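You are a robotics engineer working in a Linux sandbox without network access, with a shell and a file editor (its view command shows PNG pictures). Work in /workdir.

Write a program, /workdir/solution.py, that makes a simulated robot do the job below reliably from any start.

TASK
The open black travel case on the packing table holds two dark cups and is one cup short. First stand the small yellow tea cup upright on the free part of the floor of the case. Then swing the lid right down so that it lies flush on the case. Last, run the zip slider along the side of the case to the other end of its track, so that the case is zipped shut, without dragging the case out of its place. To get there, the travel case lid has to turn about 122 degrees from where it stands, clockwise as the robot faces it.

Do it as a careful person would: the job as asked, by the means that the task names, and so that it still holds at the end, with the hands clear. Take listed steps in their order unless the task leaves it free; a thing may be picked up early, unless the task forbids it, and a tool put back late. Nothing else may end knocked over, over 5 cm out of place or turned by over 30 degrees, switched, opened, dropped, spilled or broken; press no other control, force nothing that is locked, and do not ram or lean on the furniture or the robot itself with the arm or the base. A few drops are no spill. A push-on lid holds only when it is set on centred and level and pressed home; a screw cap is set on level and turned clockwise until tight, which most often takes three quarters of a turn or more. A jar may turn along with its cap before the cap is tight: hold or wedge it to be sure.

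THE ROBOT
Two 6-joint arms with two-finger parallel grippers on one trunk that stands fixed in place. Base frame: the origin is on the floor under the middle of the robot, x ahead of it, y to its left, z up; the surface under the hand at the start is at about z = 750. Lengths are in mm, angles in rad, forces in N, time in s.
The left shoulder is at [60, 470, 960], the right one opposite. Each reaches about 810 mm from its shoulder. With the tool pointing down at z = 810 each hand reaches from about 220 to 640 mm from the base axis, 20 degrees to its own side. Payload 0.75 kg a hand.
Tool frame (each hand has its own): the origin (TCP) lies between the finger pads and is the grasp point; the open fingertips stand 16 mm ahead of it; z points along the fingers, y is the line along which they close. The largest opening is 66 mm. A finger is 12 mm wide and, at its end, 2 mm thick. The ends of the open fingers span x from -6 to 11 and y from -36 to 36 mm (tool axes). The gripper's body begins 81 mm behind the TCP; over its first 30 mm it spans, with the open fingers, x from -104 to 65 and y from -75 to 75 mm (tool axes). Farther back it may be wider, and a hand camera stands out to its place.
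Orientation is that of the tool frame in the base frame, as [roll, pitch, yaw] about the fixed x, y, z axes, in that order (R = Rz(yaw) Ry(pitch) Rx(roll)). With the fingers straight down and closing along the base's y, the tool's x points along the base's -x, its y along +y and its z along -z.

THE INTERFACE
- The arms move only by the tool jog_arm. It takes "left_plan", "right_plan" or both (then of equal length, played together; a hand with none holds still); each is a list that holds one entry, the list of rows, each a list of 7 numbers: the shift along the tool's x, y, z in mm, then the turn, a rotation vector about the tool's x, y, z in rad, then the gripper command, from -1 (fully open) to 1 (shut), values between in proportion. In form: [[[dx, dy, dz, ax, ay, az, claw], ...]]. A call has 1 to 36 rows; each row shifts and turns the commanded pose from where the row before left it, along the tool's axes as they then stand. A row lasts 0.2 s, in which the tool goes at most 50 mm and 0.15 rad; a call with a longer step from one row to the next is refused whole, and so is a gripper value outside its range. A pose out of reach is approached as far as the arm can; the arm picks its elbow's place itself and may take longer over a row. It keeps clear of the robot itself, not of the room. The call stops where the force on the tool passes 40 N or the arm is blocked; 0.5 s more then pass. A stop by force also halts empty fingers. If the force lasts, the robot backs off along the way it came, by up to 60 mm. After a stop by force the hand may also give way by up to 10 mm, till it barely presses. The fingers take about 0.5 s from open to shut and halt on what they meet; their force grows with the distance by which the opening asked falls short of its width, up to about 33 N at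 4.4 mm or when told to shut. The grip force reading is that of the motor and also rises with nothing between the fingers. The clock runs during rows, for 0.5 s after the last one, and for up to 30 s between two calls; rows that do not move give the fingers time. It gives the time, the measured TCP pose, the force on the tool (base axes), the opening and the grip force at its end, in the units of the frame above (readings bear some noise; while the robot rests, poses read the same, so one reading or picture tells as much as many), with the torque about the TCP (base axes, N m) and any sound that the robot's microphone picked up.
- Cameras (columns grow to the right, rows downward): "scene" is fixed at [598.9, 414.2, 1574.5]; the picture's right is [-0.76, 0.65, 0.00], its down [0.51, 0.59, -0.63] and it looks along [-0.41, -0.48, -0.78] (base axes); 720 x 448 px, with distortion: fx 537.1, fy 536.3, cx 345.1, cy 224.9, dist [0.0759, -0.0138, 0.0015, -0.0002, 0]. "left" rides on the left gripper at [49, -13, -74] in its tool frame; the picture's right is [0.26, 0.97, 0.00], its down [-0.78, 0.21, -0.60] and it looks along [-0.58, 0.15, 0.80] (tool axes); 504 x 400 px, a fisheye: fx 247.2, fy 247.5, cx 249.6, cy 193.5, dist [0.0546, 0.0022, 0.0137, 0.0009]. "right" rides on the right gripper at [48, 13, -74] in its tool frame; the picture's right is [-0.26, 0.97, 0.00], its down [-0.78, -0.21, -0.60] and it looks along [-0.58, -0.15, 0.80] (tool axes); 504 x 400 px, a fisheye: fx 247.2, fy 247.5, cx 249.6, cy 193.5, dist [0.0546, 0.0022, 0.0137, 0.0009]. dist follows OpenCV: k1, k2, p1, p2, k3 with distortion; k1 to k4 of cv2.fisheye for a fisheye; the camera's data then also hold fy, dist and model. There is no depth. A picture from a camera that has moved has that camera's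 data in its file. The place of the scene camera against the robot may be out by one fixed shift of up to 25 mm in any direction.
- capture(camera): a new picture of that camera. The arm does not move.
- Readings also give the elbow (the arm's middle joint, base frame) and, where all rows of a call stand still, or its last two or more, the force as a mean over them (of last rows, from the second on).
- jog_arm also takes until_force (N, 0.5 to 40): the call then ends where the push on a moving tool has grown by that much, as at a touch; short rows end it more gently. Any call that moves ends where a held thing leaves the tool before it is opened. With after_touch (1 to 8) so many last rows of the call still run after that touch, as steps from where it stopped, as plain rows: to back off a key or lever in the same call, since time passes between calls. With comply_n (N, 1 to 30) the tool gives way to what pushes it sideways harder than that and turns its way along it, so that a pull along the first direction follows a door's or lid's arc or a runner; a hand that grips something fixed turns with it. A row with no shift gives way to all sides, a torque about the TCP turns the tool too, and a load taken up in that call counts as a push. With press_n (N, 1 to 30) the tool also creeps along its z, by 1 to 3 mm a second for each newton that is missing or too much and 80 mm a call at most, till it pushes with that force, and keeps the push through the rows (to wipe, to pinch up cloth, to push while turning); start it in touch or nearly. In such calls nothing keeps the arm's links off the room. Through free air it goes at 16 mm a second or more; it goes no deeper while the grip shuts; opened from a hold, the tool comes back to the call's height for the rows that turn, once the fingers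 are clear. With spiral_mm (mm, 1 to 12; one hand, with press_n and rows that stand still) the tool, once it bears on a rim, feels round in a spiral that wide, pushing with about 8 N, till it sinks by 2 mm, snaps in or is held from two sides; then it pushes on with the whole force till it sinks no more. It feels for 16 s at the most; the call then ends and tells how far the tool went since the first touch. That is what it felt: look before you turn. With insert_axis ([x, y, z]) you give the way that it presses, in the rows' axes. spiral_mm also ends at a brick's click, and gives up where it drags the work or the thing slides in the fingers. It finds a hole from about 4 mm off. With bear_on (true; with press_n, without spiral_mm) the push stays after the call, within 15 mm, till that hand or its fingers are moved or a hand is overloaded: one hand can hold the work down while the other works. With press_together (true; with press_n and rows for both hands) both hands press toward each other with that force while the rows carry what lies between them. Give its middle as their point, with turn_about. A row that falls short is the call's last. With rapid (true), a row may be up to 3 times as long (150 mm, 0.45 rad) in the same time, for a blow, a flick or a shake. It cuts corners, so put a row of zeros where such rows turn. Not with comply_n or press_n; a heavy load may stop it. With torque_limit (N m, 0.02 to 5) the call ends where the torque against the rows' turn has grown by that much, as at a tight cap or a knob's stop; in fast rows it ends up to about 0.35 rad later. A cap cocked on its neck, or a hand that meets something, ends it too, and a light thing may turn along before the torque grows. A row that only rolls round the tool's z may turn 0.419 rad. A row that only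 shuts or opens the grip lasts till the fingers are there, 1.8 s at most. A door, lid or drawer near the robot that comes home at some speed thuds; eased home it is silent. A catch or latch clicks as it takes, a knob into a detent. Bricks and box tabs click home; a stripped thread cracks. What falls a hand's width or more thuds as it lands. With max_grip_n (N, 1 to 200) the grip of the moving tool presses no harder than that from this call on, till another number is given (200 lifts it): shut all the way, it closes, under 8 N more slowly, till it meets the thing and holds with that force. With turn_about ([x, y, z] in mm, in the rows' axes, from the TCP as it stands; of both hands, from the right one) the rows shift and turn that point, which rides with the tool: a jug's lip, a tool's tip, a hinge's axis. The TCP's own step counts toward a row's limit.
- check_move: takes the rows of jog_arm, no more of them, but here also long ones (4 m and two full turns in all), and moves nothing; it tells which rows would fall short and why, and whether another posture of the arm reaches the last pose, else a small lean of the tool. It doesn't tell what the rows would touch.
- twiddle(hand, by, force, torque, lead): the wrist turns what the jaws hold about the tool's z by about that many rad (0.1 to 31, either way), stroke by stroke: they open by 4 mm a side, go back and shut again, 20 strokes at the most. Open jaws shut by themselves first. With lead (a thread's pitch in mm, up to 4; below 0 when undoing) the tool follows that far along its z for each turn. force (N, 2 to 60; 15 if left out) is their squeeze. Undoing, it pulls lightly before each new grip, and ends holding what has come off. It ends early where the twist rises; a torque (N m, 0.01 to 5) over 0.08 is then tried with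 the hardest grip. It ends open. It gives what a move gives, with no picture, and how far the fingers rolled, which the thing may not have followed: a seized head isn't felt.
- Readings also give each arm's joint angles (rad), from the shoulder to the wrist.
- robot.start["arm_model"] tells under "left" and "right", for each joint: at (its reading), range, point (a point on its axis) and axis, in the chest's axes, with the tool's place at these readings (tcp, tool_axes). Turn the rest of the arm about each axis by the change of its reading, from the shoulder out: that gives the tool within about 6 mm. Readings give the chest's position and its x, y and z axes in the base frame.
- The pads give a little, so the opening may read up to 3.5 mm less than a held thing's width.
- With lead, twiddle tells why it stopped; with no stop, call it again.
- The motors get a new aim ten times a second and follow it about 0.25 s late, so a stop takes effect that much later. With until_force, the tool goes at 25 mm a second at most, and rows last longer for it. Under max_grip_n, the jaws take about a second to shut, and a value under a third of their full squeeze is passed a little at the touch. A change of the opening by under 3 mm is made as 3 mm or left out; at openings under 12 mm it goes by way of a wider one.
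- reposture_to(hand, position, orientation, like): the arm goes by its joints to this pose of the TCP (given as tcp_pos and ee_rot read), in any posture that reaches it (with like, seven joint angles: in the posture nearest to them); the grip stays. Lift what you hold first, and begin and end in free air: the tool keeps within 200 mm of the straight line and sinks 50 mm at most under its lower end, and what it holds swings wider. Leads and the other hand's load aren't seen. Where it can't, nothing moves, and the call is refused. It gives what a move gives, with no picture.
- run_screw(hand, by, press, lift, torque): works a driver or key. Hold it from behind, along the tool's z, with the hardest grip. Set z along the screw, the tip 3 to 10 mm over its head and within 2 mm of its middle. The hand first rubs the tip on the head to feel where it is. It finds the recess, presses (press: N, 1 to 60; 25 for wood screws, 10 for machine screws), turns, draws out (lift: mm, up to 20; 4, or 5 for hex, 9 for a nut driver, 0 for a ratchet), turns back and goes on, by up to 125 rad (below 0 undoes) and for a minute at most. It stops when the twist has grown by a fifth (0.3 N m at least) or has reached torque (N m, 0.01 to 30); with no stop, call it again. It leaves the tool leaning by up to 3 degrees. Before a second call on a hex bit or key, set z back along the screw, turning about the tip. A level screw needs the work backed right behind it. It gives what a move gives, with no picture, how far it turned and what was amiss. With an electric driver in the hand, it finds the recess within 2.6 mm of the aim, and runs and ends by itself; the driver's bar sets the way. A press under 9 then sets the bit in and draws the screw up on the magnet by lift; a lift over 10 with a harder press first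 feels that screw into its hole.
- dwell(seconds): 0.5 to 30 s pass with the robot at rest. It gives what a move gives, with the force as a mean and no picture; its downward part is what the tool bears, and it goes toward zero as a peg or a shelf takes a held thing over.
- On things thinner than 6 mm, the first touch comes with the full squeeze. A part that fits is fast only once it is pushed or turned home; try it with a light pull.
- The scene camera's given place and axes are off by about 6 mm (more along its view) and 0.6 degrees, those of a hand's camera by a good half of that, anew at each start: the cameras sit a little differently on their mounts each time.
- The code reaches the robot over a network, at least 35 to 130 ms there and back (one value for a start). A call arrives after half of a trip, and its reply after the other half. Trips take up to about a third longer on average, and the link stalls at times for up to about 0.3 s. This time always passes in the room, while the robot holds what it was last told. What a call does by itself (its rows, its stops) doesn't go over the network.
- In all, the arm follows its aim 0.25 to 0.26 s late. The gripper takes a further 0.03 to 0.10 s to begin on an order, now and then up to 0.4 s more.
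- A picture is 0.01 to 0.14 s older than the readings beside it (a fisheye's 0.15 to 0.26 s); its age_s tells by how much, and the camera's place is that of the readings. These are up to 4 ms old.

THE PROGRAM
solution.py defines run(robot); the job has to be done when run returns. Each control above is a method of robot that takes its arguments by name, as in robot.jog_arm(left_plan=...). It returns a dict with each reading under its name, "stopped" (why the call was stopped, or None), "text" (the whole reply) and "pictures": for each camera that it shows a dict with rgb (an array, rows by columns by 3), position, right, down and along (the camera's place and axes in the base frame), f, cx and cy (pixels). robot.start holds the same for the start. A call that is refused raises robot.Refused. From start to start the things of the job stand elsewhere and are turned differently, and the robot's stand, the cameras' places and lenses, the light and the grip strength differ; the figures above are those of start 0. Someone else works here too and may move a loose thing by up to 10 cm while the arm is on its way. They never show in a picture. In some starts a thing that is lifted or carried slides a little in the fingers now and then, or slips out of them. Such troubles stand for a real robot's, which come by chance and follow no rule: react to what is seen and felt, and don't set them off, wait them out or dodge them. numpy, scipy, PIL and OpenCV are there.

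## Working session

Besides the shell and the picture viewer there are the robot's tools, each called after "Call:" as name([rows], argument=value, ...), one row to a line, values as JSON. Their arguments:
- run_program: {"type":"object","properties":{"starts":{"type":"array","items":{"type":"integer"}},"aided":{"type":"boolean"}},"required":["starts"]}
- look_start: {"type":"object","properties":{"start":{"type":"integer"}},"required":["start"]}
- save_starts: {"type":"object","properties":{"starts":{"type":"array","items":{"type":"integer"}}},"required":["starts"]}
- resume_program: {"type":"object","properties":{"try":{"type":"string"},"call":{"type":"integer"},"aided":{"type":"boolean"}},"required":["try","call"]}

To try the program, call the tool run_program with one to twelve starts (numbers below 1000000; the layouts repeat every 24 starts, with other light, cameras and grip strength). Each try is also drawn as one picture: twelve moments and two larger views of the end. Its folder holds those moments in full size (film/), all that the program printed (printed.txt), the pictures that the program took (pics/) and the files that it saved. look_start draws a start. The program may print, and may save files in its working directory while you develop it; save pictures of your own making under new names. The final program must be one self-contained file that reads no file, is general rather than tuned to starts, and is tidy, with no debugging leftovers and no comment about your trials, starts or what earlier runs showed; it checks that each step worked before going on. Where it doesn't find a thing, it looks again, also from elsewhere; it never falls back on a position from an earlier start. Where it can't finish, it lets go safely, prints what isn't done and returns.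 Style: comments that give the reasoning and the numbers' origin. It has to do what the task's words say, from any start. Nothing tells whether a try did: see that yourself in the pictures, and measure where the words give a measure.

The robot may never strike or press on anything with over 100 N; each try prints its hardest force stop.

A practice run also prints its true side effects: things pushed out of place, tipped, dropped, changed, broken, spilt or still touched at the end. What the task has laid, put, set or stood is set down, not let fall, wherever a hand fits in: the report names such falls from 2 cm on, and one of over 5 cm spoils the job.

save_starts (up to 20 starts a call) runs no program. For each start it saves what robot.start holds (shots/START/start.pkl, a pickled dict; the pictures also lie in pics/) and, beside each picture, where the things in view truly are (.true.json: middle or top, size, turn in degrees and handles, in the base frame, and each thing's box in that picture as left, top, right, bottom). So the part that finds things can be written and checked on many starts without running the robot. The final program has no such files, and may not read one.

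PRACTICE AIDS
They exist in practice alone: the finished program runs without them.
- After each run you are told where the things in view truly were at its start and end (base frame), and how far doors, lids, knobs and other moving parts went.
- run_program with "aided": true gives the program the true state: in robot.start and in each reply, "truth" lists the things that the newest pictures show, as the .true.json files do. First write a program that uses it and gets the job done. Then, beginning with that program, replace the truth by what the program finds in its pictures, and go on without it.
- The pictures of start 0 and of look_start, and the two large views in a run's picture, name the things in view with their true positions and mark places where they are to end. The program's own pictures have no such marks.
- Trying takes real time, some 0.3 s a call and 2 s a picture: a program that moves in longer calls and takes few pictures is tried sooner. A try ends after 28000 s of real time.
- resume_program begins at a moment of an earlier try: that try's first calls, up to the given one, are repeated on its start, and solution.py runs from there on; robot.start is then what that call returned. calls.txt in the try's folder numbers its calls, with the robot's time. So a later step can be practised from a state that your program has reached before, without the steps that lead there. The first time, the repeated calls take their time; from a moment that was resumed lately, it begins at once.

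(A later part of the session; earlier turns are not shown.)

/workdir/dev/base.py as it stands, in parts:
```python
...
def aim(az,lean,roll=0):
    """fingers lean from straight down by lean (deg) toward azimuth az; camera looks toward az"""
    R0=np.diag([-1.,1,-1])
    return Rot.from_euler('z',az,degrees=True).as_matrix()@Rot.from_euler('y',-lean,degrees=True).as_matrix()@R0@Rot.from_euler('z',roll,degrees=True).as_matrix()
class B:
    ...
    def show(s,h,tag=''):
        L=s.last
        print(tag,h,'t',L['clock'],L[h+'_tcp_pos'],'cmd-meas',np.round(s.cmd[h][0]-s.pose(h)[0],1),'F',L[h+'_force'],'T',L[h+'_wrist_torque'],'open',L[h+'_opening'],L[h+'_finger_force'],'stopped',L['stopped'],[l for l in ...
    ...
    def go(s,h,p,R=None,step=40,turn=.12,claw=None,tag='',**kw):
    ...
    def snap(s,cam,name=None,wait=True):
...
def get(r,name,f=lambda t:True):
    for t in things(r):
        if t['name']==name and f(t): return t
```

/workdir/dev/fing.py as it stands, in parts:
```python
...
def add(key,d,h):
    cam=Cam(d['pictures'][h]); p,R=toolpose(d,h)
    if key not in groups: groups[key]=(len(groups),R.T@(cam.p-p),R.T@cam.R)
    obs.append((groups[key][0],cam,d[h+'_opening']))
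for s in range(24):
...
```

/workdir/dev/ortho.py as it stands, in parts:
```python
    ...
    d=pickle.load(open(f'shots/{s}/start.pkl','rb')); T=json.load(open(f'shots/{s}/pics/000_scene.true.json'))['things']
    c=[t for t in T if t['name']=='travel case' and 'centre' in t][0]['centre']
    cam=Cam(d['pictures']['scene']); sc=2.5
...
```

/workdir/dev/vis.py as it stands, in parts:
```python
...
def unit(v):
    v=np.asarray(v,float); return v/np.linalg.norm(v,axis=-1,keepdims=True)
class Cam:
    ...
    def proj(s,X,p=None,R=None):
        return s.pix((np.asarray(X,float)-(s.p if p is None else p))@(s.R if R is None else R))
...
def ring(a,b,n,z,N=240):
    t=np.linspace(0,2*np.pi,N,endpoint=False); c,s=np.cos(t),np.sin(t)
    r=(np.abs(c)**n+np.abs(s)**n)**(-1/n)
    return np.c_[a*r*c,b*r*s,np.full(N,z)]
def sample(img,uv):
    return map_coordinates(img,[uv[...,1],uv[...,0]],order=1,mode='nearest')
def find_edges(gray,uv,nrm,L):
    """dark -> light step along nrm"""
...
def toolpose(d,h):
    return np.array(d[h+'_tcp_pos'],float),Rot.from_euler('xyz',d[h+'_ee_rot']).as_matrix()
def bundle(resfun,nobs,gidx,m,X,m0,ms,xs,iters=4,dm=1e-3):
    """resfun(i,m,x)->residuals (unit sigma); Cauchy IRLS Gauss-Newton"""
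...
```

View /workdir/pics/o.png

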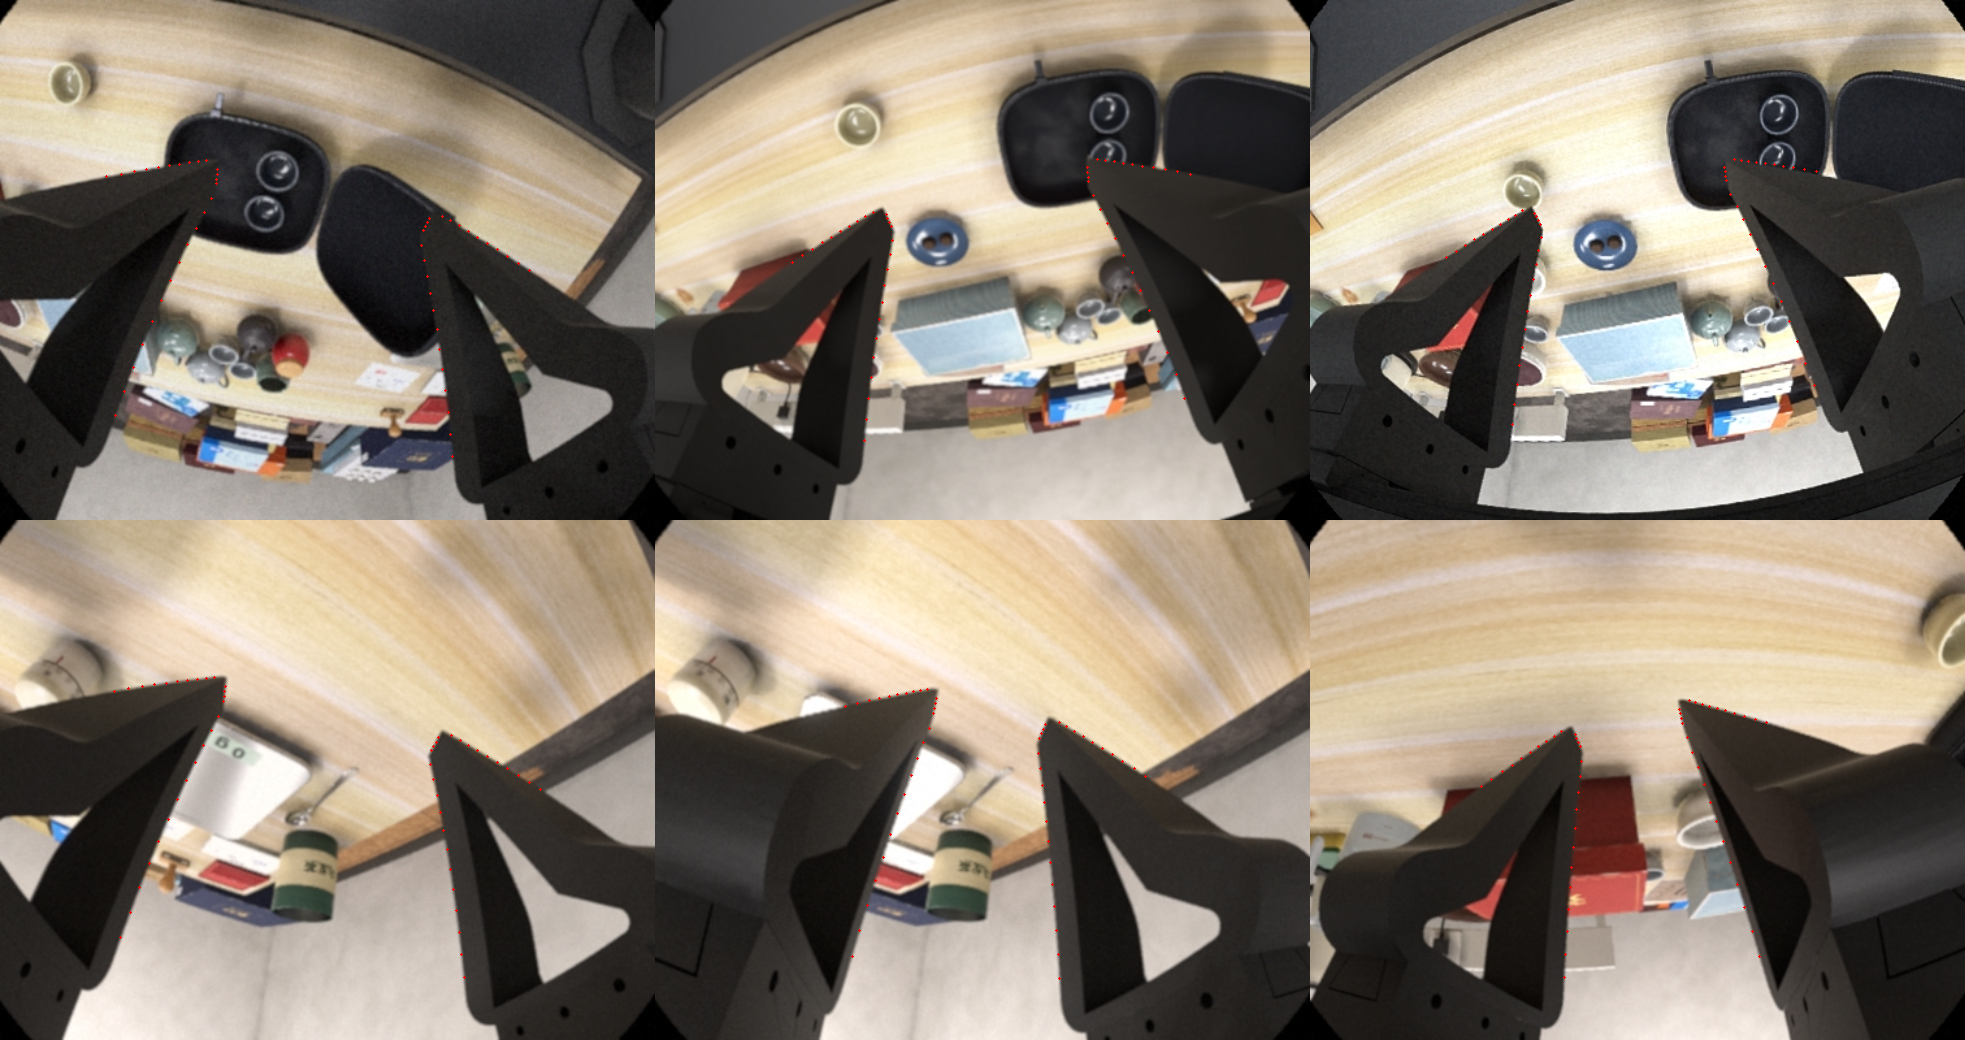

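```bash
cd /workdir; cat >> dev/vis.py <<'E'
FINGER=np.array([[14.4,15.75,-15],[8,2.4,16.5],[8,0,16.5],[-1.7,0,16.5],[-23.9,6.1,-45]])
def finger_model(op):
    out=[]
    for a,b,n,lo,hi in [(0,1,10,0,.95),(2,3,4,.25,.75),(3,4,12,.05,1)]:
        t=np.linspace(lo,hi,n)[:,None]; out.append(np.c_[FINGER[a]+(FINGER[b]-FINGER[a])*t,np.tile(unit(FINGER[b]-FINGER[a]),(n,1))])
    o=np.vstack(out); o[:,1]+=op/2
    return np.vstack([o,o*[1,-1,1,1,-1,1]]),np.r_[np.ones(26),-np.ones(26)]
def calib(ds,h):
    cams=[Cam(d['pictures'][h]) for d in ds]; p,R=toolpose(ds[0],h); p0,R0=R.T@(cams[0].p-p),R.T@cams[0].R
    pose=lambda x:(p0+x[:3],Rot.from_rotvec(x[3:]).as_matrix()@R0)
    X=np.zeros((1,6)); M=[finger_model(d[h+'_opening']) for d in ds]
    for L in [18,12,6,3]:
        E=[]
        for cam,(m,sg) in zip(cams,M):
            uv=cam.proj(m[:,:3],*pose(X[0])); t=unit(cam.proj(m[:,:3]+m[:,3:],*pose(X[0]))-uv); n=np.c_[-t[:,1],t[:,0]]*sg[:,None]
            c,st=find_edges(cam.gray,uv,n,L); E.append((uv+c[:,None]*n,n,st>.6))
        res=lambda i,_,x:((cams[i].proj(M[i][0][:,:3],*pose(x))-E[i][0])*E[i][1]).sum(1)*E[i][2]/(.2+L/8)
        _,X,rr=bundle(res,len(ds),[0]*len(ds),np.zeros(0),X,np.zeros(0),np.zeros(0),np.array([4,3,4,.005,.005,.005]))
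    return pose(X[0])
HULL=np.array([[9,-1,18],[9,4,18],[-3,-1,18],[-32,5,-62],[-25,5,-90],[17,17,-15],[28,3,-28],[28,36,-28],[34,3,-40],[34,38,-40],[28,8,-70],[28,40,-70],[-25,40,-70]],float)
def finger_mask(cam,mount,op,grow=4):
    m=np.zeros(cam.gray.shape,np.uint8)
    for s in (1,-1):
        P=(HULL+[0,op/2,0])*[1,s,1]
        for part in (P[[0,1,2,3,4,5,10,12]],P[[3,4,5,6,7,8,9,10,11,12]]):
            t=np.linspace(0,1,5)[:,None,None,None]; Q=(part[None,:,None]*t+part[None,None]*(1-t)).reshape(-1,3)
            cv2.fillConvexPoly(m,cv2.convexHull(np.round(cam.proj(Q,*mount)).astype(np.int32)),1)
    return cv2.dilate(m,np.ones((2*grow+1,)*2,np.uint8))
E
cat > dev/casefit.py <<'E'
import sys; sys.path.insert(0,'dev')
from vis import *
np.set_printoptions(precision=1,suppress=True,linewidth=200)
BZ=[0,4,10,20,32,40,46]; LZ=[0,6,14,26,36,42,46]
m0=np.array([3.5, 89.5,107.5, 30,18,10,4,1,0,0, 0,0,1,5,14,28,55, 0,0,0.])
ms=np.array([.3, .3,.3, 6,5,4,3,2,1,1, 1,1,2,3,5,8,15, 2,1,1.])
def shells(m,th,N=96):
    base=np.vstack([ring(m[1]-d,m[2]-d,m[0],z,N) for z,d in zip(BZ,m[3:10])])
    lid=np.vstack([ring(m[1]-d,m[2]-d,m[0],z*(1+m[17]/46),N) for z,d in zip(LZ,m[10:17])])
    lid=(lid+[0,-107.5+m[18],m[19]])@Rot.from_euler('x',-th,degrees=True).as_matrix().T+[0,107.5,47]
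    return base,lid
def outline(S,cam,p,R,step=6):
    """hull edges -> samples (i,j,t)"""
    ax=unit(S.mean(0)-p); e1=unit(np.cross(ax,[1,.1,.2])); e2=np.cross(ax,e1); V=S-p; z=np.maximum(V@ax,1)
    q=np.c_[V@e1/z,V@e2/z].astype(np.float32); idx=cv2.convexHull(q,returnPoints=False)[:,0]; nx=np.roll(idx,-1)
    ln=np.r_[0,np.cumsum(np.linalg.norm(S[idx]-S[nx],axis=1))]; s=np.arange(0,ln[-1],step); k=np.searchsorted(ln,s,'right')-1
    return idx[k],nx[k],((s-ln[k])/(ln[k+1]-ln[k]))[:,None]
obs=[]
for s in [1,4,10]:
    F=sorted(glob.glob(f'runs/005_start{s}/snap*.pkl')); mounts={h:calib([pickle.load(open(f,'rb')) for f in F if f'_f{h}' in f][:3],h) for h in ('left','right')}
    print(s,[mounts[h][0] for h in mounts])
    c={1:[400,100,750],4:[450,50,750],10:[350,50,750]}[s]
    for f in F:
        k=int(f.split('snap_')[1][:2]); h=f.split('_')[-1][:-4]
        if h not in mounts or k>43 or k in(16,18): continue
        d=pickle.load(open(f,'rb')); cam=Cam(d['pictures'][h]); p,R=toolpose(d,h)
        T={t['name']:t for t in d['truth'] if 'centre' in t}
        if 'travel case' in T: c=np.array(T['travel case']['centre'])-[0,0,23]
        th=125 if k<35 else 3.9
        obs.append(dict(cam=cam,p=p-c,R=R,mount=mounts[h],th=th,mask=finger_mask(cam,mounts[h],d[h+'_opening']),name=f'{s} {k} {h}',q=d[h+'_joint angles']))
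def campose(o,x):
    R=Rot.from_rotvec(x[3:]).as_matrix()@o['R']; return o['p']+x[:3]+R@o['mount'][0],R@o['mount'][1]
def edges(o,m,x,L):
    cam=o['cam']; p,R=campose(o,x); SS=shells(m,o['th']); I=[];J=[];T=[];UV=[];NN=[]; off=0
    outs=[outline(S,cam,p,R) for S in SS]; uvs=[cam.proj(S[i]*(1-t)+S[j]*t,p,R) for S,(i,j,t) in zip(SS,outs)]
    for k,(S,(i,j,t),uv) in enumerate(zip(SS,outs,uvs)):
        tg=unit(np.roll(uv,-1,0)-np.roll(uv,1,0)); n=np.c_[-tg[:,1],tg[:,0]]; n*=np.sign(((uv-uv.mean(0))*n).sum())
        mask=o['mask'].copy(); cv2.fillPoly(mask,[np.round(uvs[1-k]).astype(np.int32)],1)
        ok=(uv>4).all(1)&(uv<[499,395]).all(1)&(sample(mask.astype(np.float32),uv+3*n)<.1)&(sample(o['mask'].astype(np.float32),uv)<.1)
        I.append(i[ok]+off);J.append(j[ok]+off);T.append(t[ok]);UV.append(uv[ok]);NN.append(n[ok]); off+=len(S)
    I,J,T,UV,NN=map(np.concatenate,(I,J,T,UV,NN))
    if L==0: return UV,NN
    c,st=find_edges(cam.gray,UV,NN,L); ok=st>.5
    return I[ok],J[ok],T[ok],(UV+c[:,None]*NN)[ok],NN[ok]
m=m0.copy(); X=np.zeros((len(obs),6))
for it,L in enumerate([25,20,12,8,5,3,3,3]):
    E=[edges(o,m,x,L) for o,x in zip(obs,X)]; cache={}
    def res(i,m,x):
        key=(m.tobytes(),obs[i]['th'])
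        if key not in cache: cache[key]=np.vstack(shells(m,obs[i]['th']))
        S=cache[key]; I,J,T,e,n=E[i]
        return ((obs[i]['cam'].proj(S[I]*(1-T)+S[J]*T,*campose(obs[i],x))-e)*n).sum(1)/(.4+L/6)
    m,X,rr=bundle(res,len(obs),range(len(obs)),m,X,m0,ms if it>1 else ms*1e-7,np.array([6,6,6,.06,.06,.06]),iters=3)
    print(L,np.round(m,2).tolist(),np.median(np.abs(np.concatenate(rr)))*(.4+L/6))
ims=[]
for o,x,r in zip(obs,X,rr):
    print(o['name'],o['p'],'dp',x[:3],'dR base',np.degrees(x[3:]),'tool',o['R'].T@np.degrees(x[3:]),len(r),round(np.median(np.abs(r))*.9,2))
    im=o['cam'].rgb[:,:,::-1].copy(); im[o['mask']>0]=im[o['mask']>0]*.7+[60,0,0]
    for u in edges(o,m,x,0)[0]: cv2.circle(im,tuple(np.round(u).astype(int)),1,(0,0,255),-1)
    ims.append(im)
cv2.imwrite('pics/o.png',np.vstack([np.hstack(ims[i:i+4]) for i in range(0,20,4)]))
E
time python3 dev/casefit.py
```

```text
1 [array([ 43.7, -13.8, -68.1]), array([ 48.6,  13.9, -69.5])]
4 [array([ 51.6, -14. , -81. ]), array([ 52.1,  14.8, -80.2])]
10 [array([ 50.4, -14.5, -75.3]), array([ 51.5,  14.1, -77.7])]
25 [3.5, 89.5, 107.5, 30.0, 18.0, 10.0, 4.0, 1.0, 0.0, 0.0, 0.0, 0.0, 1.0, 5.0, 14.0, 28.0, 55.0, 0.0, 0.0, 0.0] 0.7749983766300321
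20 [3.5, 89.5, 107.5, 30.0, 18.0, 10.0, 4.0, 1.0, 0.0, 0.0, 0.0, 0.0, 1.0, 5.0, 14.0, 28.0, 55.0, 0.0, 0.0, 0.0] 0.6305775590677465
12 [3.45, 89.2, 107.35, 30.0, 11.99, 11.69, 4.95, 1.98, 1.7, 0.78, 0.62, 0.99, 2.51, 7.2, 15.08, 29.7, 55.0, -0.63, -0.93, 3.45] 0.44837449673915303
8 [3.47, 89.22, 107.36, 30.0, 13.38, 10.0, 5.25, 2.63, 0.0, 1.21, 0.95, 1.22, 3.15, 7.74, 15.13, 28.92, 55.0, -0.75, -1.05, 4.03] 0.39038548585610533
5 [3.47, 89.25, 107.33, 30.0, 12.55, 9.2, 4.77, 1.0, 0.7, 1.09, 0.98, 1.18, 3.28, 7.77, 15.15, 28.58, 55.0, -1.04, -0.9, 4.27] 0.35609299292342006
3 [3.47, 89.35, 107.22, 30.0, 11.47, 8.65, 4.4, 1.8, 0.67, 0.88, 1.01, 1.34, 3.51, 8.02, 15.04, 27.39, 55.0, -2.18, -0.58, 3.77] 0.28325543180703205
3 [3.47, 89.3, 107.26, 30.0, 10.89, 7.49, 3.7, 1.56, 0.78, 0.85, 0.9, 1.55, 3.88, 8.57, 15.31, 26.7, 55.0, -3.71, -0.39, 3.37] 0.24311457233360062
3 [3.47, 89.33, 107.24, 30.0, 10.55, 7.15, 3.47, 1.63, 0.58, 0.72, 0.93, 1.68, 4.08, 8.85, 15.49, 26.4, 55.0, -4.25, -0.26, 3.11] 0.23089165111768983
1 14 right [-137.3 -270.2  170.6] dp [-3.8 11.5  6.6] dR base [ 1.6  0.2 -4.4] tool [-0.2 -1.2  4.5] 108 0.21
1 20 right [-119.  -242.2   71.6] dp [11.4 12.7  7.7] dR base [ 2.5  2.5 -2. ] tool [-2.5 -0.7  3.1] 107 0.32
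1 21 right [ -69.  -112.4  252.9] dp [-8.8 18.  15.2] dR base [-0.4  0.2 -6.2] tool [1.2 0.4 6.1] 133 0.29
1 22 right [ -61.4 -110.8  157.4] dp [0.4 7.9 2.7] dR base [ 2.4  0.6 -3.6] tool [-0.7 -1.6  4. ] 116 0.16
1 23 right [-42.4 -89.8 126. ] dp [-0.7  7.6  3.9] dR base [ 2.6  1.1 -3.2] tool [-0.8 -1.5  3.9] 114 0.2
1 24 right [ -80.8 -157.7  141.6] dp [ 2.2  6.7 -0. ] dR base [ 2.7  0.5 -3.3] tool [-0.6 -2.3  3.6] 106 0.29
1 25 right [-128.6 -149.5  112.3] dp [0.  7.4 0.2] dR base [ 3.1  0.2 -2.9] tool [-0.9 -2.4  3.4] 92 0.15
1 26 left [-139.4    2.6  291.9] dp [-11.9  -1.7  -7.8] dR base [-0.1 -3.2 -0.7] tool [-1.  -3.1  0.7] 138 0.48
1 27 left [-137.9    0.2  206.5] dp [ 0.7 -4.2 -2.2] dR base [-0.6 -1.2  1.5] tool [ 0.5 -1.2 -1.5] 107 0.13
1 28 left [-139.1  -43.4  170.8] dp [ 0.2 -3.6 -2.3] dR base [-0.9 -1.1  1.2] tool [ 0.6 -1.1 -1.4] 85 0.14
1 29 left [-129.1  -46.9  103.7] dp [ 0.2 -2.8 -1.8] dR base [-1.  -0.9  0.5] tool [ 0.7 -0.9 -0.8] 45 0.2
1 30 left [-141.3  -47.3  234.9] dp [ 1.3 -3.4 -1.6] dR base [-0.9 -0.9  1.7] tool [ 0.2 -1.2 -1.7] 99 0.17
1 31 left [-137.6   95.7  323. ] dp [ 0.8 -5.8  0. ] dR base [-0.3 -1.   2.1] tool [-0.2 -1.  -2.1] 122 0.18
1 32 left [-41.1 249.3 328. ] dp [ 2.1  0.8 -5.4] dR base [-0.8 -1.   1.3] tool [-1.  -0.8 -1.2] 176 0.35
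1 37 left [-138.9   -0.1  279.2] dp [ 1.9 -4.6 -3.7] dR base [-0.5 -0.9  1.8] tool [ 0.2 -1.  -1.9] 113 0.16
1 38 left [-139.5    1.9  199.4] dp [ 6.1 -5.4  3.4] dR base [-0.3  0.9  1.6] tool [ 0.2  0.9 -1.6] 88 0.17
1 39 left [-140.8  -40.3  171. ] dp [ 3.2 -3.1  3.4] dR base [-1.   0.7  0.9] tool [ 0.7  0.7 -1.1] 64 0.22
1 40 left [-138.3  -43.6  106.9] dp [ 3.4  4.4 -7.7] dR base [-17.4  -4.4   4.1] tool [14.9 -4.3 -9.9] 21 0.83
1 41 left [-141.3  101.3  242.8] dp [ 4.5 -5.3  0.3] dR base [-0.6 -0.2  1.4] tool [ 0.4 -0.4 -1.5] 100 0.14
1 42 right [ -68.9 -111.8  252.2] dp [10.6 -0.  -0.4] dR base [ 3.8  2.3 -3.3] tool [-3.4 -1.8  4. ] 129 0.2
1 43 right [ -60.9 -109.2  159.1] dp [  0.6 -13.2 -10.2] dR base [ 6.4 -1.7 -0.2] tool [-2.  -6.2  1.1] 61 0.46
4 14 right [-117.6 -308.8  167.8] dp [4.6 7.1 3.9] dR base [2.1 4.1 0.1] tool [-4.1  2.   0.6] 32 0.16
4 20 right [ -91.4 -287.9   70.6] dp [0.9 0.2 0.5] dR base [ 1.4  2.2 -0.5] tool [-2.1  0.9  1.3] 19 0.1
4 21 right [ -70.1 -113.6  251.2] dp [ 5.2 -3.1 -1.3] dR base [2.1 2.7 2.7] tool [-3.8 -0.1 -2.1] 125 0.21
4 22 right [ -62.3 -109.4  160.4] dp [ 5.  -1.8 -0.6] dR base [1.3 1.8 1.5] tool [-2.6 -0.  -0.7] 118 0.19
4 23 right [-42.5 -89.8 126.4] dp [ 6.  -2.9  0.7] dR base [0.8 1.7 1.2] tool [-2.2  0.3 -0.3] 112 0.21
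4 24 right [ -81.2 -159.5  142.5] dp [ 6.  -2.1 -3.5] dR base [2.5 1.6 1.8] tool [-2.7 -1.8 -1.2] 121 0.34
4 25 right [-130.  -151.1  112.7] dp [ 6.8 -3.5 -2.8] dR base [1.2 0.9 1.2] tool [-1.8 -0.5 -0.7] 105 0.18
4 26 left [-141.     1.7  294.1] dp [ 0.6 -2.9 -3.1] dR base [ 1.2  0.2 -0.1] tool [-1.1  0.7  0.1] 135 0.35
4 27 left [-139.6    0.9  190.8] dp [ 4.7  1.4 -1.6] dR base [0.7 0.8 0.6] tool [-0.7  0.8 -0.5] 95 0.14
4 28 left [-141.3  -42.2  171.4] dp [ 5.5  4.2 -2.2] dR base [0.8 0.7 0.3] tool [-0.8  0.7 -0. ] 82 0.1
4 29 left [-131.2  -48.3  107.4] dp [-20.3   1.3 -12.6] dR base [ 0.8 -4.4  1.4] tool [-1.2 -4.4 -1. ] 44 0.11
4 30 left [-143.2  -45.3  236.7] dp [ 4.7  1.5 -3.6] dR base [0.6 0.5 0.4] tool [-0.3  0.8 -0.4] 111 0.18
4 31 left [-142.    97.7  321.4] dp [ 3.3  0.  -0.1] dR base [0.1 1.1 0.5] tool [ 0.4  1.  -0.5] 123 0.22
4 32 left [-41.9 250.3 324.6] dp [ 1.8  2.6 -6.1] dR base [-1.3  0.8 -0.6] tool [ 0.8 -1.3  0.6] 170 0.31
4 37 left [-138.1   -2.1  283.3] dp [ 3.2  1.  -5.1] dR base [0.3 0.4 0.4] tool [-0.2  0.4 -0.4] 102 0.13
4 38 left [-139.4   -0.1  190.9] dp [8.4 1.7 2.1] dR base [1.  2.2 0.4] tool [-1.   2.2 -0.3] 83 0.17
4 39 left [-139.   -42.6  174.3] dp [8.2 4.2 2.4] dR base [0.7 2.2 0.3] tool [-0.8  2.2 -0.1] 76 0.2
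4 40 left [-137.5  -45.8  109.2] dp [-9.7 -0.7 -3.9] dR base [-9.9  1.  -4.3] tool [10.8  1.1  0.6] 22 0.86
4 41 left [-139.7   95.5  241.9] dp [ 5.2 -0.1 -1.5] dR base [0.4 1.3 0.4] tool [ 0.1  1.3 -0.4] 102 0.16
4 42 right [ -72.2 -109.2  248.7] dp [11.5 -6.6 -2.4] dR base [3.  4.2 3.3] tool [-5.6 -0.  -2.3] 108 0.2
4 43 right [ -64.3 -110.7  157. ] dp [  0.7 -22.2 -16.1] dR base [ 3.1 -4.3  4. ] tool [ 0.  -4.9 -4.4] 60 0.41
10 14 right [ -30.8 -264.3  169. ] dp [2.2 2.9 1.8] dR base [2.7 0.4 1.4] tool [-2.4 -1.5 -1. ] 32 0.13
10 20 right [  -7.3 -242.3   70.4] dp [0.2 2.3 2.9] dR base [2.7 1.5 0.6] tool [-3.  -0.8  0.5] 16 0.17
10 21 right [ -70.4 -111.5  253.2] dp [1.8 3.2 0.7] dR base [2.8 0.9 1.3] tool [-2.5 -1.8 -0.8] 119 0.21
10 22 right [ -60.7 -107.3  175. ] dp [0.9 5.4 3.4] dR base [2.1 0.6 0.6] tool [-1.8 -1.4 -0. ] 112 0.24
10 23 right [-40.5 -86.7 128. ] dp [1.2 5.  3.8] dR base [1.9 0.4 0.6] tool [-1.6 -1.4  0.1] 108 0.2
10 24 right [ -79.9 -157.1  143.9] dp [ 1.7  5.  -1.2] dR base [3.2 0.1 0.9] tool [-1.4 -3.  -0.5] 110 0.4
10 25 right [-128.5 -150.   115.2] dp [-41.6 -14.1 -13.6] dR base [ 1.7 -6.4 -1.9] tool [ 4.6 -5.1  0.4] 115 0.52
10 26 left [-140.     2.1  292.5] dp [-1.9 21.1 -4.5] dR base [ 1.5 -3.5 -4.5] tool [-2.6 -2.7  4.5] 134 0.64
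10 27 left [-138.5   -1.3  207.3] dp [ 2.8 18.5 14.6] dR base [ 0.5 -0.3 -4.5] tool [-0.  -0.2  4.6] 109 0.59
10 28 left [-140.   -41.7  172.9] dp [-14.1  22.4   1.5] dR base [ 1.2 -4.5 -8.2] tool [ 1.  -4.5  8.2] 84 0.77
10 29 left [-127.8  -46.5  106.6] dp [-11.9   2.2 -36.3] dR base [  1.5 -13.7  -2.8] tool [ -0.4 -13.6   3.2] 69 0.4
10 30 left [-140.3  -44.4  234.1] dp [11.1  3.6 -1.4] dR base [ 2.8 -1.6 -0.6] tool [-3.2  0.   0.8] 112 0.17
10 31 left [-139.8   97.5  325.9] dp [11.6  4.6  0.7] dR base [ 2.8 -0.7 -0.5] tool [-2.7  0.8  0.5] 135 0.23
10 32 left [-38.2 249.4 326.9] dp [ 5.5  6.5 -8.2] dR base [ 2.4  0.5 -1. ] tool [0.5 2.4 0.9] 164 0.3
10 37 left [-139.9    2.5  293. ] dp [ 7.1  4.5 -5.4] dR base [ 2.4 -2.4  0.1] tool [-3.1 -1.5 -0.1] 114 0.16
10 38 left [-139.6    0.   207.3] dp [12.1  1.8  1.1] dR base [ 3.1 -1.1 -0.4] tool [-3.  -1.1  0.7] 92 0.21
10 39 left [-139.3  -41.9  172.9] dp [12.5  5.3  3.7] dR base [ 1.8 -1.3 -0.9] tool [-1.5 -1.3  1.3] 70 0.25
10 40 left [-138.7  -47.   108.5] dp [ 1.8 -1.5 -6.9] dR base [-0.5 -0.5 -4.3] tool [ 2.  -0.5  3.8] 26 1.27
10 41 left [-139.9   98.2  246. ] dp [ 7.3  1.7 -5.1] dR base [ 2.8 -2.4 -0.7] tool [-3.3 -1.3  0.9] 102 0.18
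10 42 right [ -71.3 -111.1  253.6] dp [10.7 -0.9  1.2] dR base [3.7 2.8 2. ] tool [-4.7 -1.4 -1.2] 119 0.25
10 43 right [ -62.3 -108.7  161.9] dp [  1.9 -14.5  -6. ] dR base [ 3.8 -2.8  4.1] tool [-1.5 -4.7 -3.8] 64 0.36
real	0m5.045s
user	0m4.628s
sys	0m0.314s
```

View /workdir/pics/o.png

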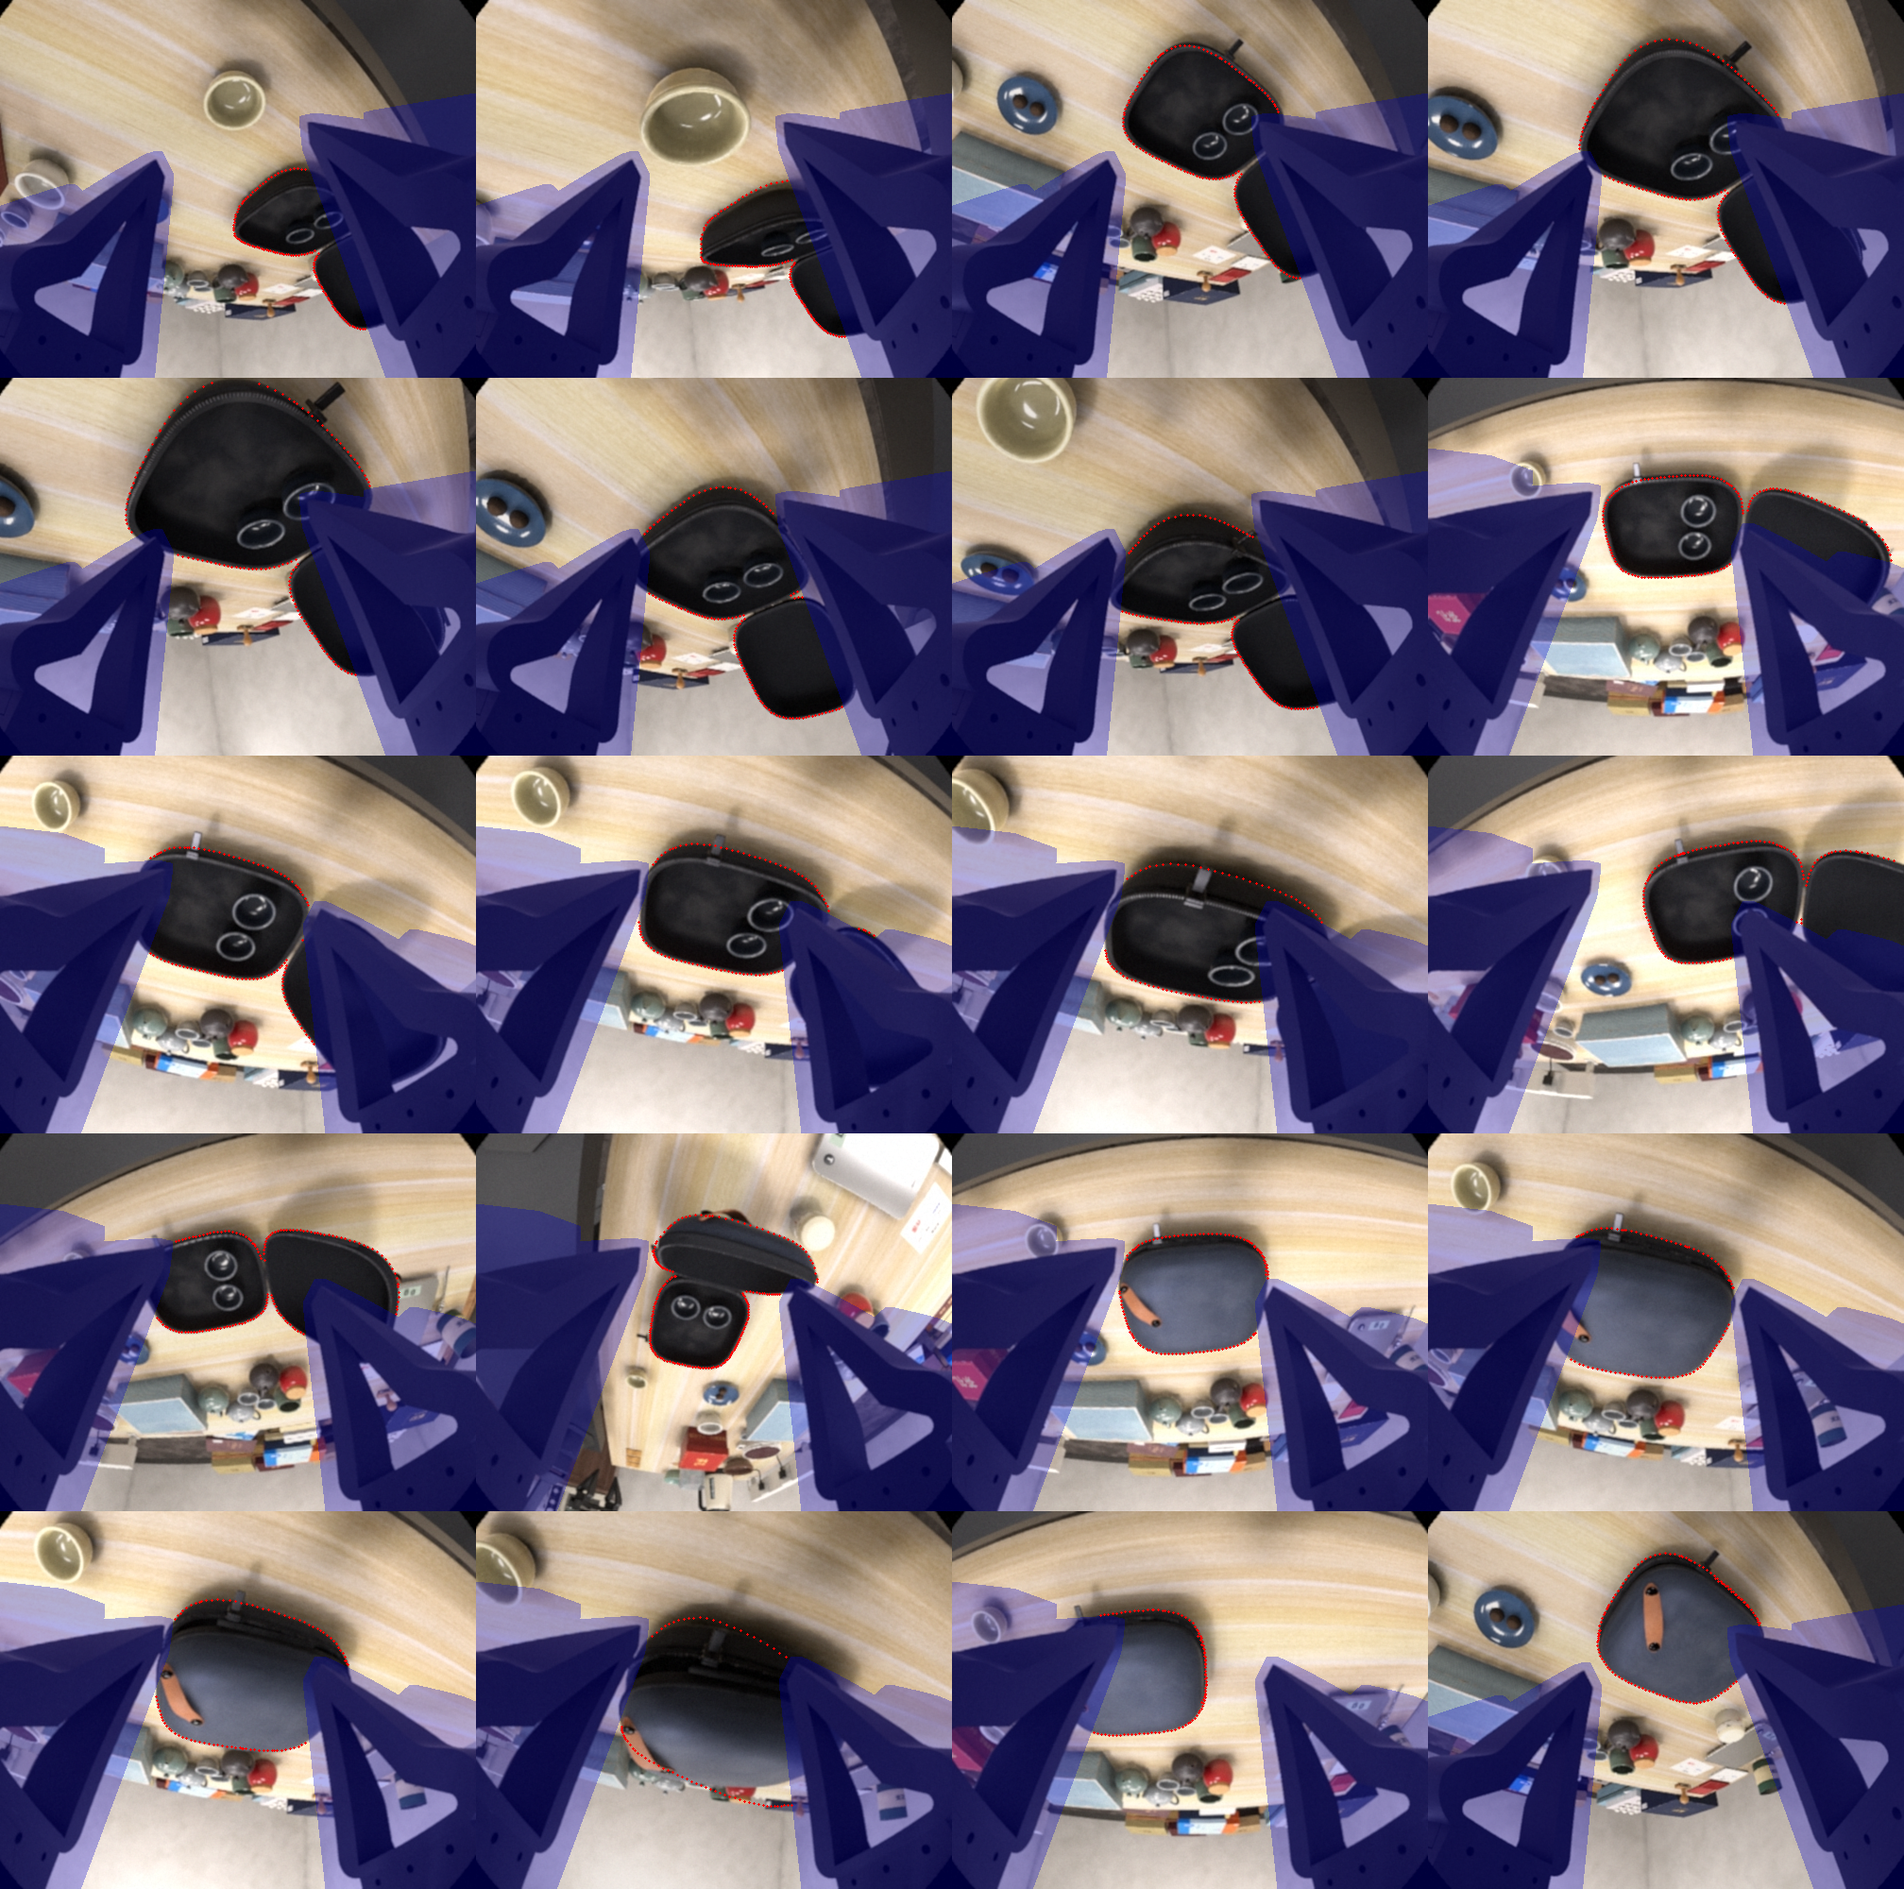

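```bash
cd /workdir; sed -n 104,118p runs/005_start1/calls.txt; cat >> dev/base.py <<'E'
def settle(b,h,p,R=None,tol=1.5,n=4,tag=''):
    p=np.array(p,float)
    for i in range(n):
        e=p-b.pose(h)[0]
        if np.linalg.norm(e)<tol: break
        b.go(h,b.cmd[h][0]+e,R,step=10,tag=tag)
def state(b):
    r=b.snap('scene'); s=get(r,'zip slider'); c=get(r,'travel case',lambda t:'centre' in t); l=get(r,'travel case lid')
    print('   STATE lid',l and l['now'],'slider',s and (s['now'],s['centre']),'case',c and (c['centre'],c['yaw'],c['tilt']))
E
cat dev/base.py > solution.py; cat >> solution.py <<'E'
def run(robot):
    b=B(robot); state(b)
    r=b.snap('scene'); c=np.array(get(r,'travel case',lambda t:'centre' in t)['centre']); c[2]=750
    R=aim(0,28); tip=np.array([3,0,12.])
    T=c+[-108,-45,45]-R@tip-np.array([.5,-3.5,-2])
    b.go('left',T-R[:,2]*40,R,claw=0); settle(b,'left',T-R[:,2]*40); b.snap('left')
    b.go('left',b.cmd['left'][0]+R[:,2]*40,step=8); settle(b,'left',T); b.snap('left'); state(b)
    b.go('left',b.cmd['left'][0],claw=1,max_grip_n=15); b.last=robot.dwell(seconds=1); b.show('left'); b.snap('left'); state(b)
    for i in range(5):
        b.go('left',b.cmd['left'][0]+[0,8,0],step=4); state(b)
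    b.snap('left')
E
```

```text
104 88.4 s capture
105 89.5 s jog_arm
106 90.5 s dwell
107 90.5 s capture
108 91.6 s jog_arm
109 92.6 s dwell
110 92.7 s capture
111 94.5 s jog_arm
112 95.5 s dwell
113 95.5 s capture
114 97.5 s jog_arm
115 99.7 s jog_arm
116 100.9 s dwell
117 100.9 s capture
118 102.1 s jog_arm
```

Call:
resume_program(try="runs/005_start1", call=109, aided=true)

```text
start 1: the program ran to its end; ended at 115 s after 34 calls; force stops 0; side effects: travel case zip is still touched; picture: runs/006_start1/film.png
truly, at the start (base frame, mm): tea cup middle [292.0, -127.0, 767.0], turned -29.0 degrees; travel case top [400.0, 100.0, 755.0], turned 1.0 degrees; travel case lid middle [399.0, 295.0, 868.0], turned to 125.0 degrees (shut 0.0, open 125.0); zip slider middle [301.0, 55.0, 798.0], slid to 95.0 (shut 0.0, open 95.0); travel case middle [400.0, 100.0, 773.0], turned 0.0 degrees; tea cup middle [368.0, 140.0, 771.0], turned 1.0 degrees; tea cup middle [432.0, 135.0, 771.0], turned 1.0 degrees; pressed tea button middle [530.0, -125.0, 761.0], turned -90.0 degrees; tea dish middle [530.0, -140.0, 759.0], turned -90.0 degrees; pressed tea button middle [530.0, -155.0, 761.0], turned -90.0 degrees; dial middle [530.0, 350.0, 798.0], turned to 0.0 degrees (shut 0.0, open 355.0)
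truly, at the end (base frame, mm): tea cup middle [292.0, -127.0, 767.0], turned -29.0 degrees; travel case lid middle [393.0, 100.0, 840.0], turned to 3.8 degrees (shut 0.0, open 125.0); zip slider middle [298.0, 91.0, 796.0], slid to 58.6 (shut 0.0, open 95.0); travel case middle [399.0, 98.0, 778.0], turned -1.0 degrees; pressed tea button middle [530.0, -125.0, 761.0], turned -90.0 degrees; tea dish middle [530.0, -140.0, 759.0], turned -90.0 degrees; pressed tea button middle [530.0, -155.0, 761.0], turned -90.0 degrees; dial middle [530.0, 350.0, 798.0], turned to 0.0 degrees (shut 0.0, open 355.0); tea timer middle [530.0, 350.0, 767.0], turned -90.0 degrees; tasting bowl middle [540.0, -290.0, 773.0], turned -90.0 degrees; small gift box lid middle [560.0, -470.0, 837.0], turned -88.0 degrees; clay teapot lid middle [681.0, 163.0, 807.0], turned -90.0 degrees; clay teapot middle [691.0, 160.0, 777.0], turned 164.0 degrees; small gift box middle [560.0, -470.0, 798.0], turned -88.0 degrees; tea scale tare button middle [514.0, 465.0, 769.0], slid to -0.0 (shut 0.0, open 2.0)
truly, parts that move: travel case lid turns from 0 (shut) to 125 (open) degrees: 125 at the start, 3.8 to 125 on the way, 3.8 at the end; zip slider slides from 0 (shut) to 95 (open) mm: 95 at the start, 58.6 to 95 on the way, 58.6 at the end; dial turns from 0 (shut) to 355 (open) degrees: 0 at the start, 0 to 0 on the way, 0 at the end; tea scale tare button slides from 0 (shut) to 2 (open) mm: -0 at the start, -0 to -0 on the way, -0 at the end
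 -0.02, -0.11] open 33.0 0.0 stopped None []
 left t 96.0 [269.0, 59.9, 840.8] cmd-meas [ 1.2 -2.3 10.1] F [-3.0, 10.2, -2.1] T [-0.38, -0.08, -0.21] open 33.0 0.0 stopped None []
 left t 96.7 [269.7, 57.4, 844.6] cmd-meas [ 1.3 -2.2  9.8] F [-1.8, 10.1, -2.5] T [-0.35, -0.04, -0.23] open 33.0 0.1 stopped None []
 left t 99.4 [287.5, 56.9, 815.4] cmd-meas [ 2.3 -1.7  3.7] F [-4.7, 12.7, 4.8] T [0.37, 0.08, 0.22] open 33.0 0.1 stopped None []
 left t 100.1 [289.3, 56.0, 810.2] cmd-meas [ 1.5 -0.2  2.5] F [-4.4, 7.5, 4.8] T [0.33, 0.02, 0.24] open 33.0 0.0 stopped None []
 left t 100.9 [289.8, 55.2, 810.2] cmd-meas [0.2 2.1 1.3] F [-0.2, -2.1, 5.6] T [0.37, 0.05, 0.21] open 33.0 0.1 stopped None []
 left t 101.7 [289.3, 58.0, 807.8] cmd-meas [-0.6  1.6  2.5] F [1.8, -4.9, 3.5] T [0.4, 0.02, 0.2] open 33.0 0.0 stopped None []
 left t 102.4 [289.1, 58.1, 807.5] cmd-meas [-1.2  1.   4. ] F [2.5, -4.2, 2.8] T [0.05, -0.01, 0.02] open 33.0 0.0 stopped None []
   STATE lid 3.9 slider (95.0, [301.0, 54.0, 798.0]) case ([400.0, 99.0, 773.0], 0.0, 0)
 left t 105.5 [287.6, 58.1, 806.7] cmd-meas [0.3 1.  4.8] F [-0.1, 2.4, 1.6] T [-0.27, 0.12, -0.08] open 6.8 17.1 stopped None []
 left t 107.1 [287.6, 58.1, 806.6] cmd-meas [0.3 1.  4.9] F [-0.9, 2.6, 2.6] T [-0.29, 0.11, -0.11] open 6.8 17.6 stopped None []
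   STATE lid 3.9 slider (95.0, [301.0, 53.0, 798.0]) case ([400.0, 99.0, 773.0], 0.0, 0)
 left t 109.3 [285.7, 62.5, 804.4] cmd-meas [2.2 4.6 7.1] F [2.0, -15.9, 2.1] T [0.32, -0.06, 0.25] open 7.0 18.3 stopped None []
   STATE lid 3.9 slider (90.5, [299.0, 58.0, 796.0]) case ([399.0, 99.0, 776.0], 0.0, 3)
 left t 110.3 [284.6, 70.8, 803.1] cmd-meas [3.3 4.3 8.4] F [1.1, -15.9, 0.5] T [0.35, -0.06, 0.24] open 7.0 17.4 stopped None []
   STATE lid 3.9 slider (82.6, [298.0, 66.0, 796.0]) case ([398.0, 98.0, 778.0], 0.0, 4)
 left t 111.3 [284.6, 78.5, 802.8] cmd-meas [3.3 4.6 8.7] F [1.5, -15.1, 1.2] T [0.32, -0.07, 0.19] open 7.0 17.7 stopped None []
   STATE lid 3.8 slider (74.9, [298.0, 74.0, 796.0]) case ([398.0, 98.0, 778.0], 0.0, 4)
 left t 112.4 [284.7, 86.1, 802.7] cmd-meas [3.2 5.  8.8] F [2.3, -15.6, 0.3] T [0.34, -0.03, 0.21] open 7.0 18.2 stopped None []
   STATE lid 3.8 slider (67.5, [298.0, 81.0, 796.0]) case ([398.0, 98.0, 778.0], 0.0, 4)
 left t 113.4 [284.9, 95.0, 802.9] cmd-meas [3.  4.1 8.6] F [3.5, -15.4, -0.5] T [0.34, -0.04, 0.2] open 7.0 17.8 stopped None []
   STATE lid 3.8 slider (58.7, [298.0, 90.0, 796.0]) case ([399.0, 98.0, 778.0], 0.0, 4)
```

```bash
cd /workdir; cat dev/base.py > solution.py; cat >> solution.py <<'E'
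def run(robot):
    b=B(robot); b.claw['left']=1; state(b)
    b.cmd['left']=(b.cmd['left'][0]+[3,4,8.6],b.cmd['left'][1])
    b.go('left',b.cmd['left'][0]+[2,0,6],step=4); state(b)
    for i in range(9):
        b.go('left',b.cmd['left'][0]+[0,8,0],step=4); state(b)
    b.go('left',b.cmd['left'][0]+[0,-8,0],step=4)
    b.go('left',b.cmd['left'][0],claw=0); b.last=robot.dwell(seconds=.5)
    b.go('left',b.cmd['left'][0]+[-30,0,40],step=10); state(b); b.snap('left')
    b.go('left',[230,100,830],aim(0,40),claw=-1); b.snap('left')
    b.go('left',[260,100,950],aim(0,20),claw=-1); b.snap('left')
    b.go('left',[400,50,920],aim(-50,20),claw=1); 
    for z in [880,865,855,845,835]:
        b.go('left',[400,50,z],step=4); state(b)
    b.go('left',[400,50,900],step=6); state(b)
    b.go('left',[260,100,950],aim(0,20),claw=-1); b.snap('left')
E
```

```text
(no output)
```

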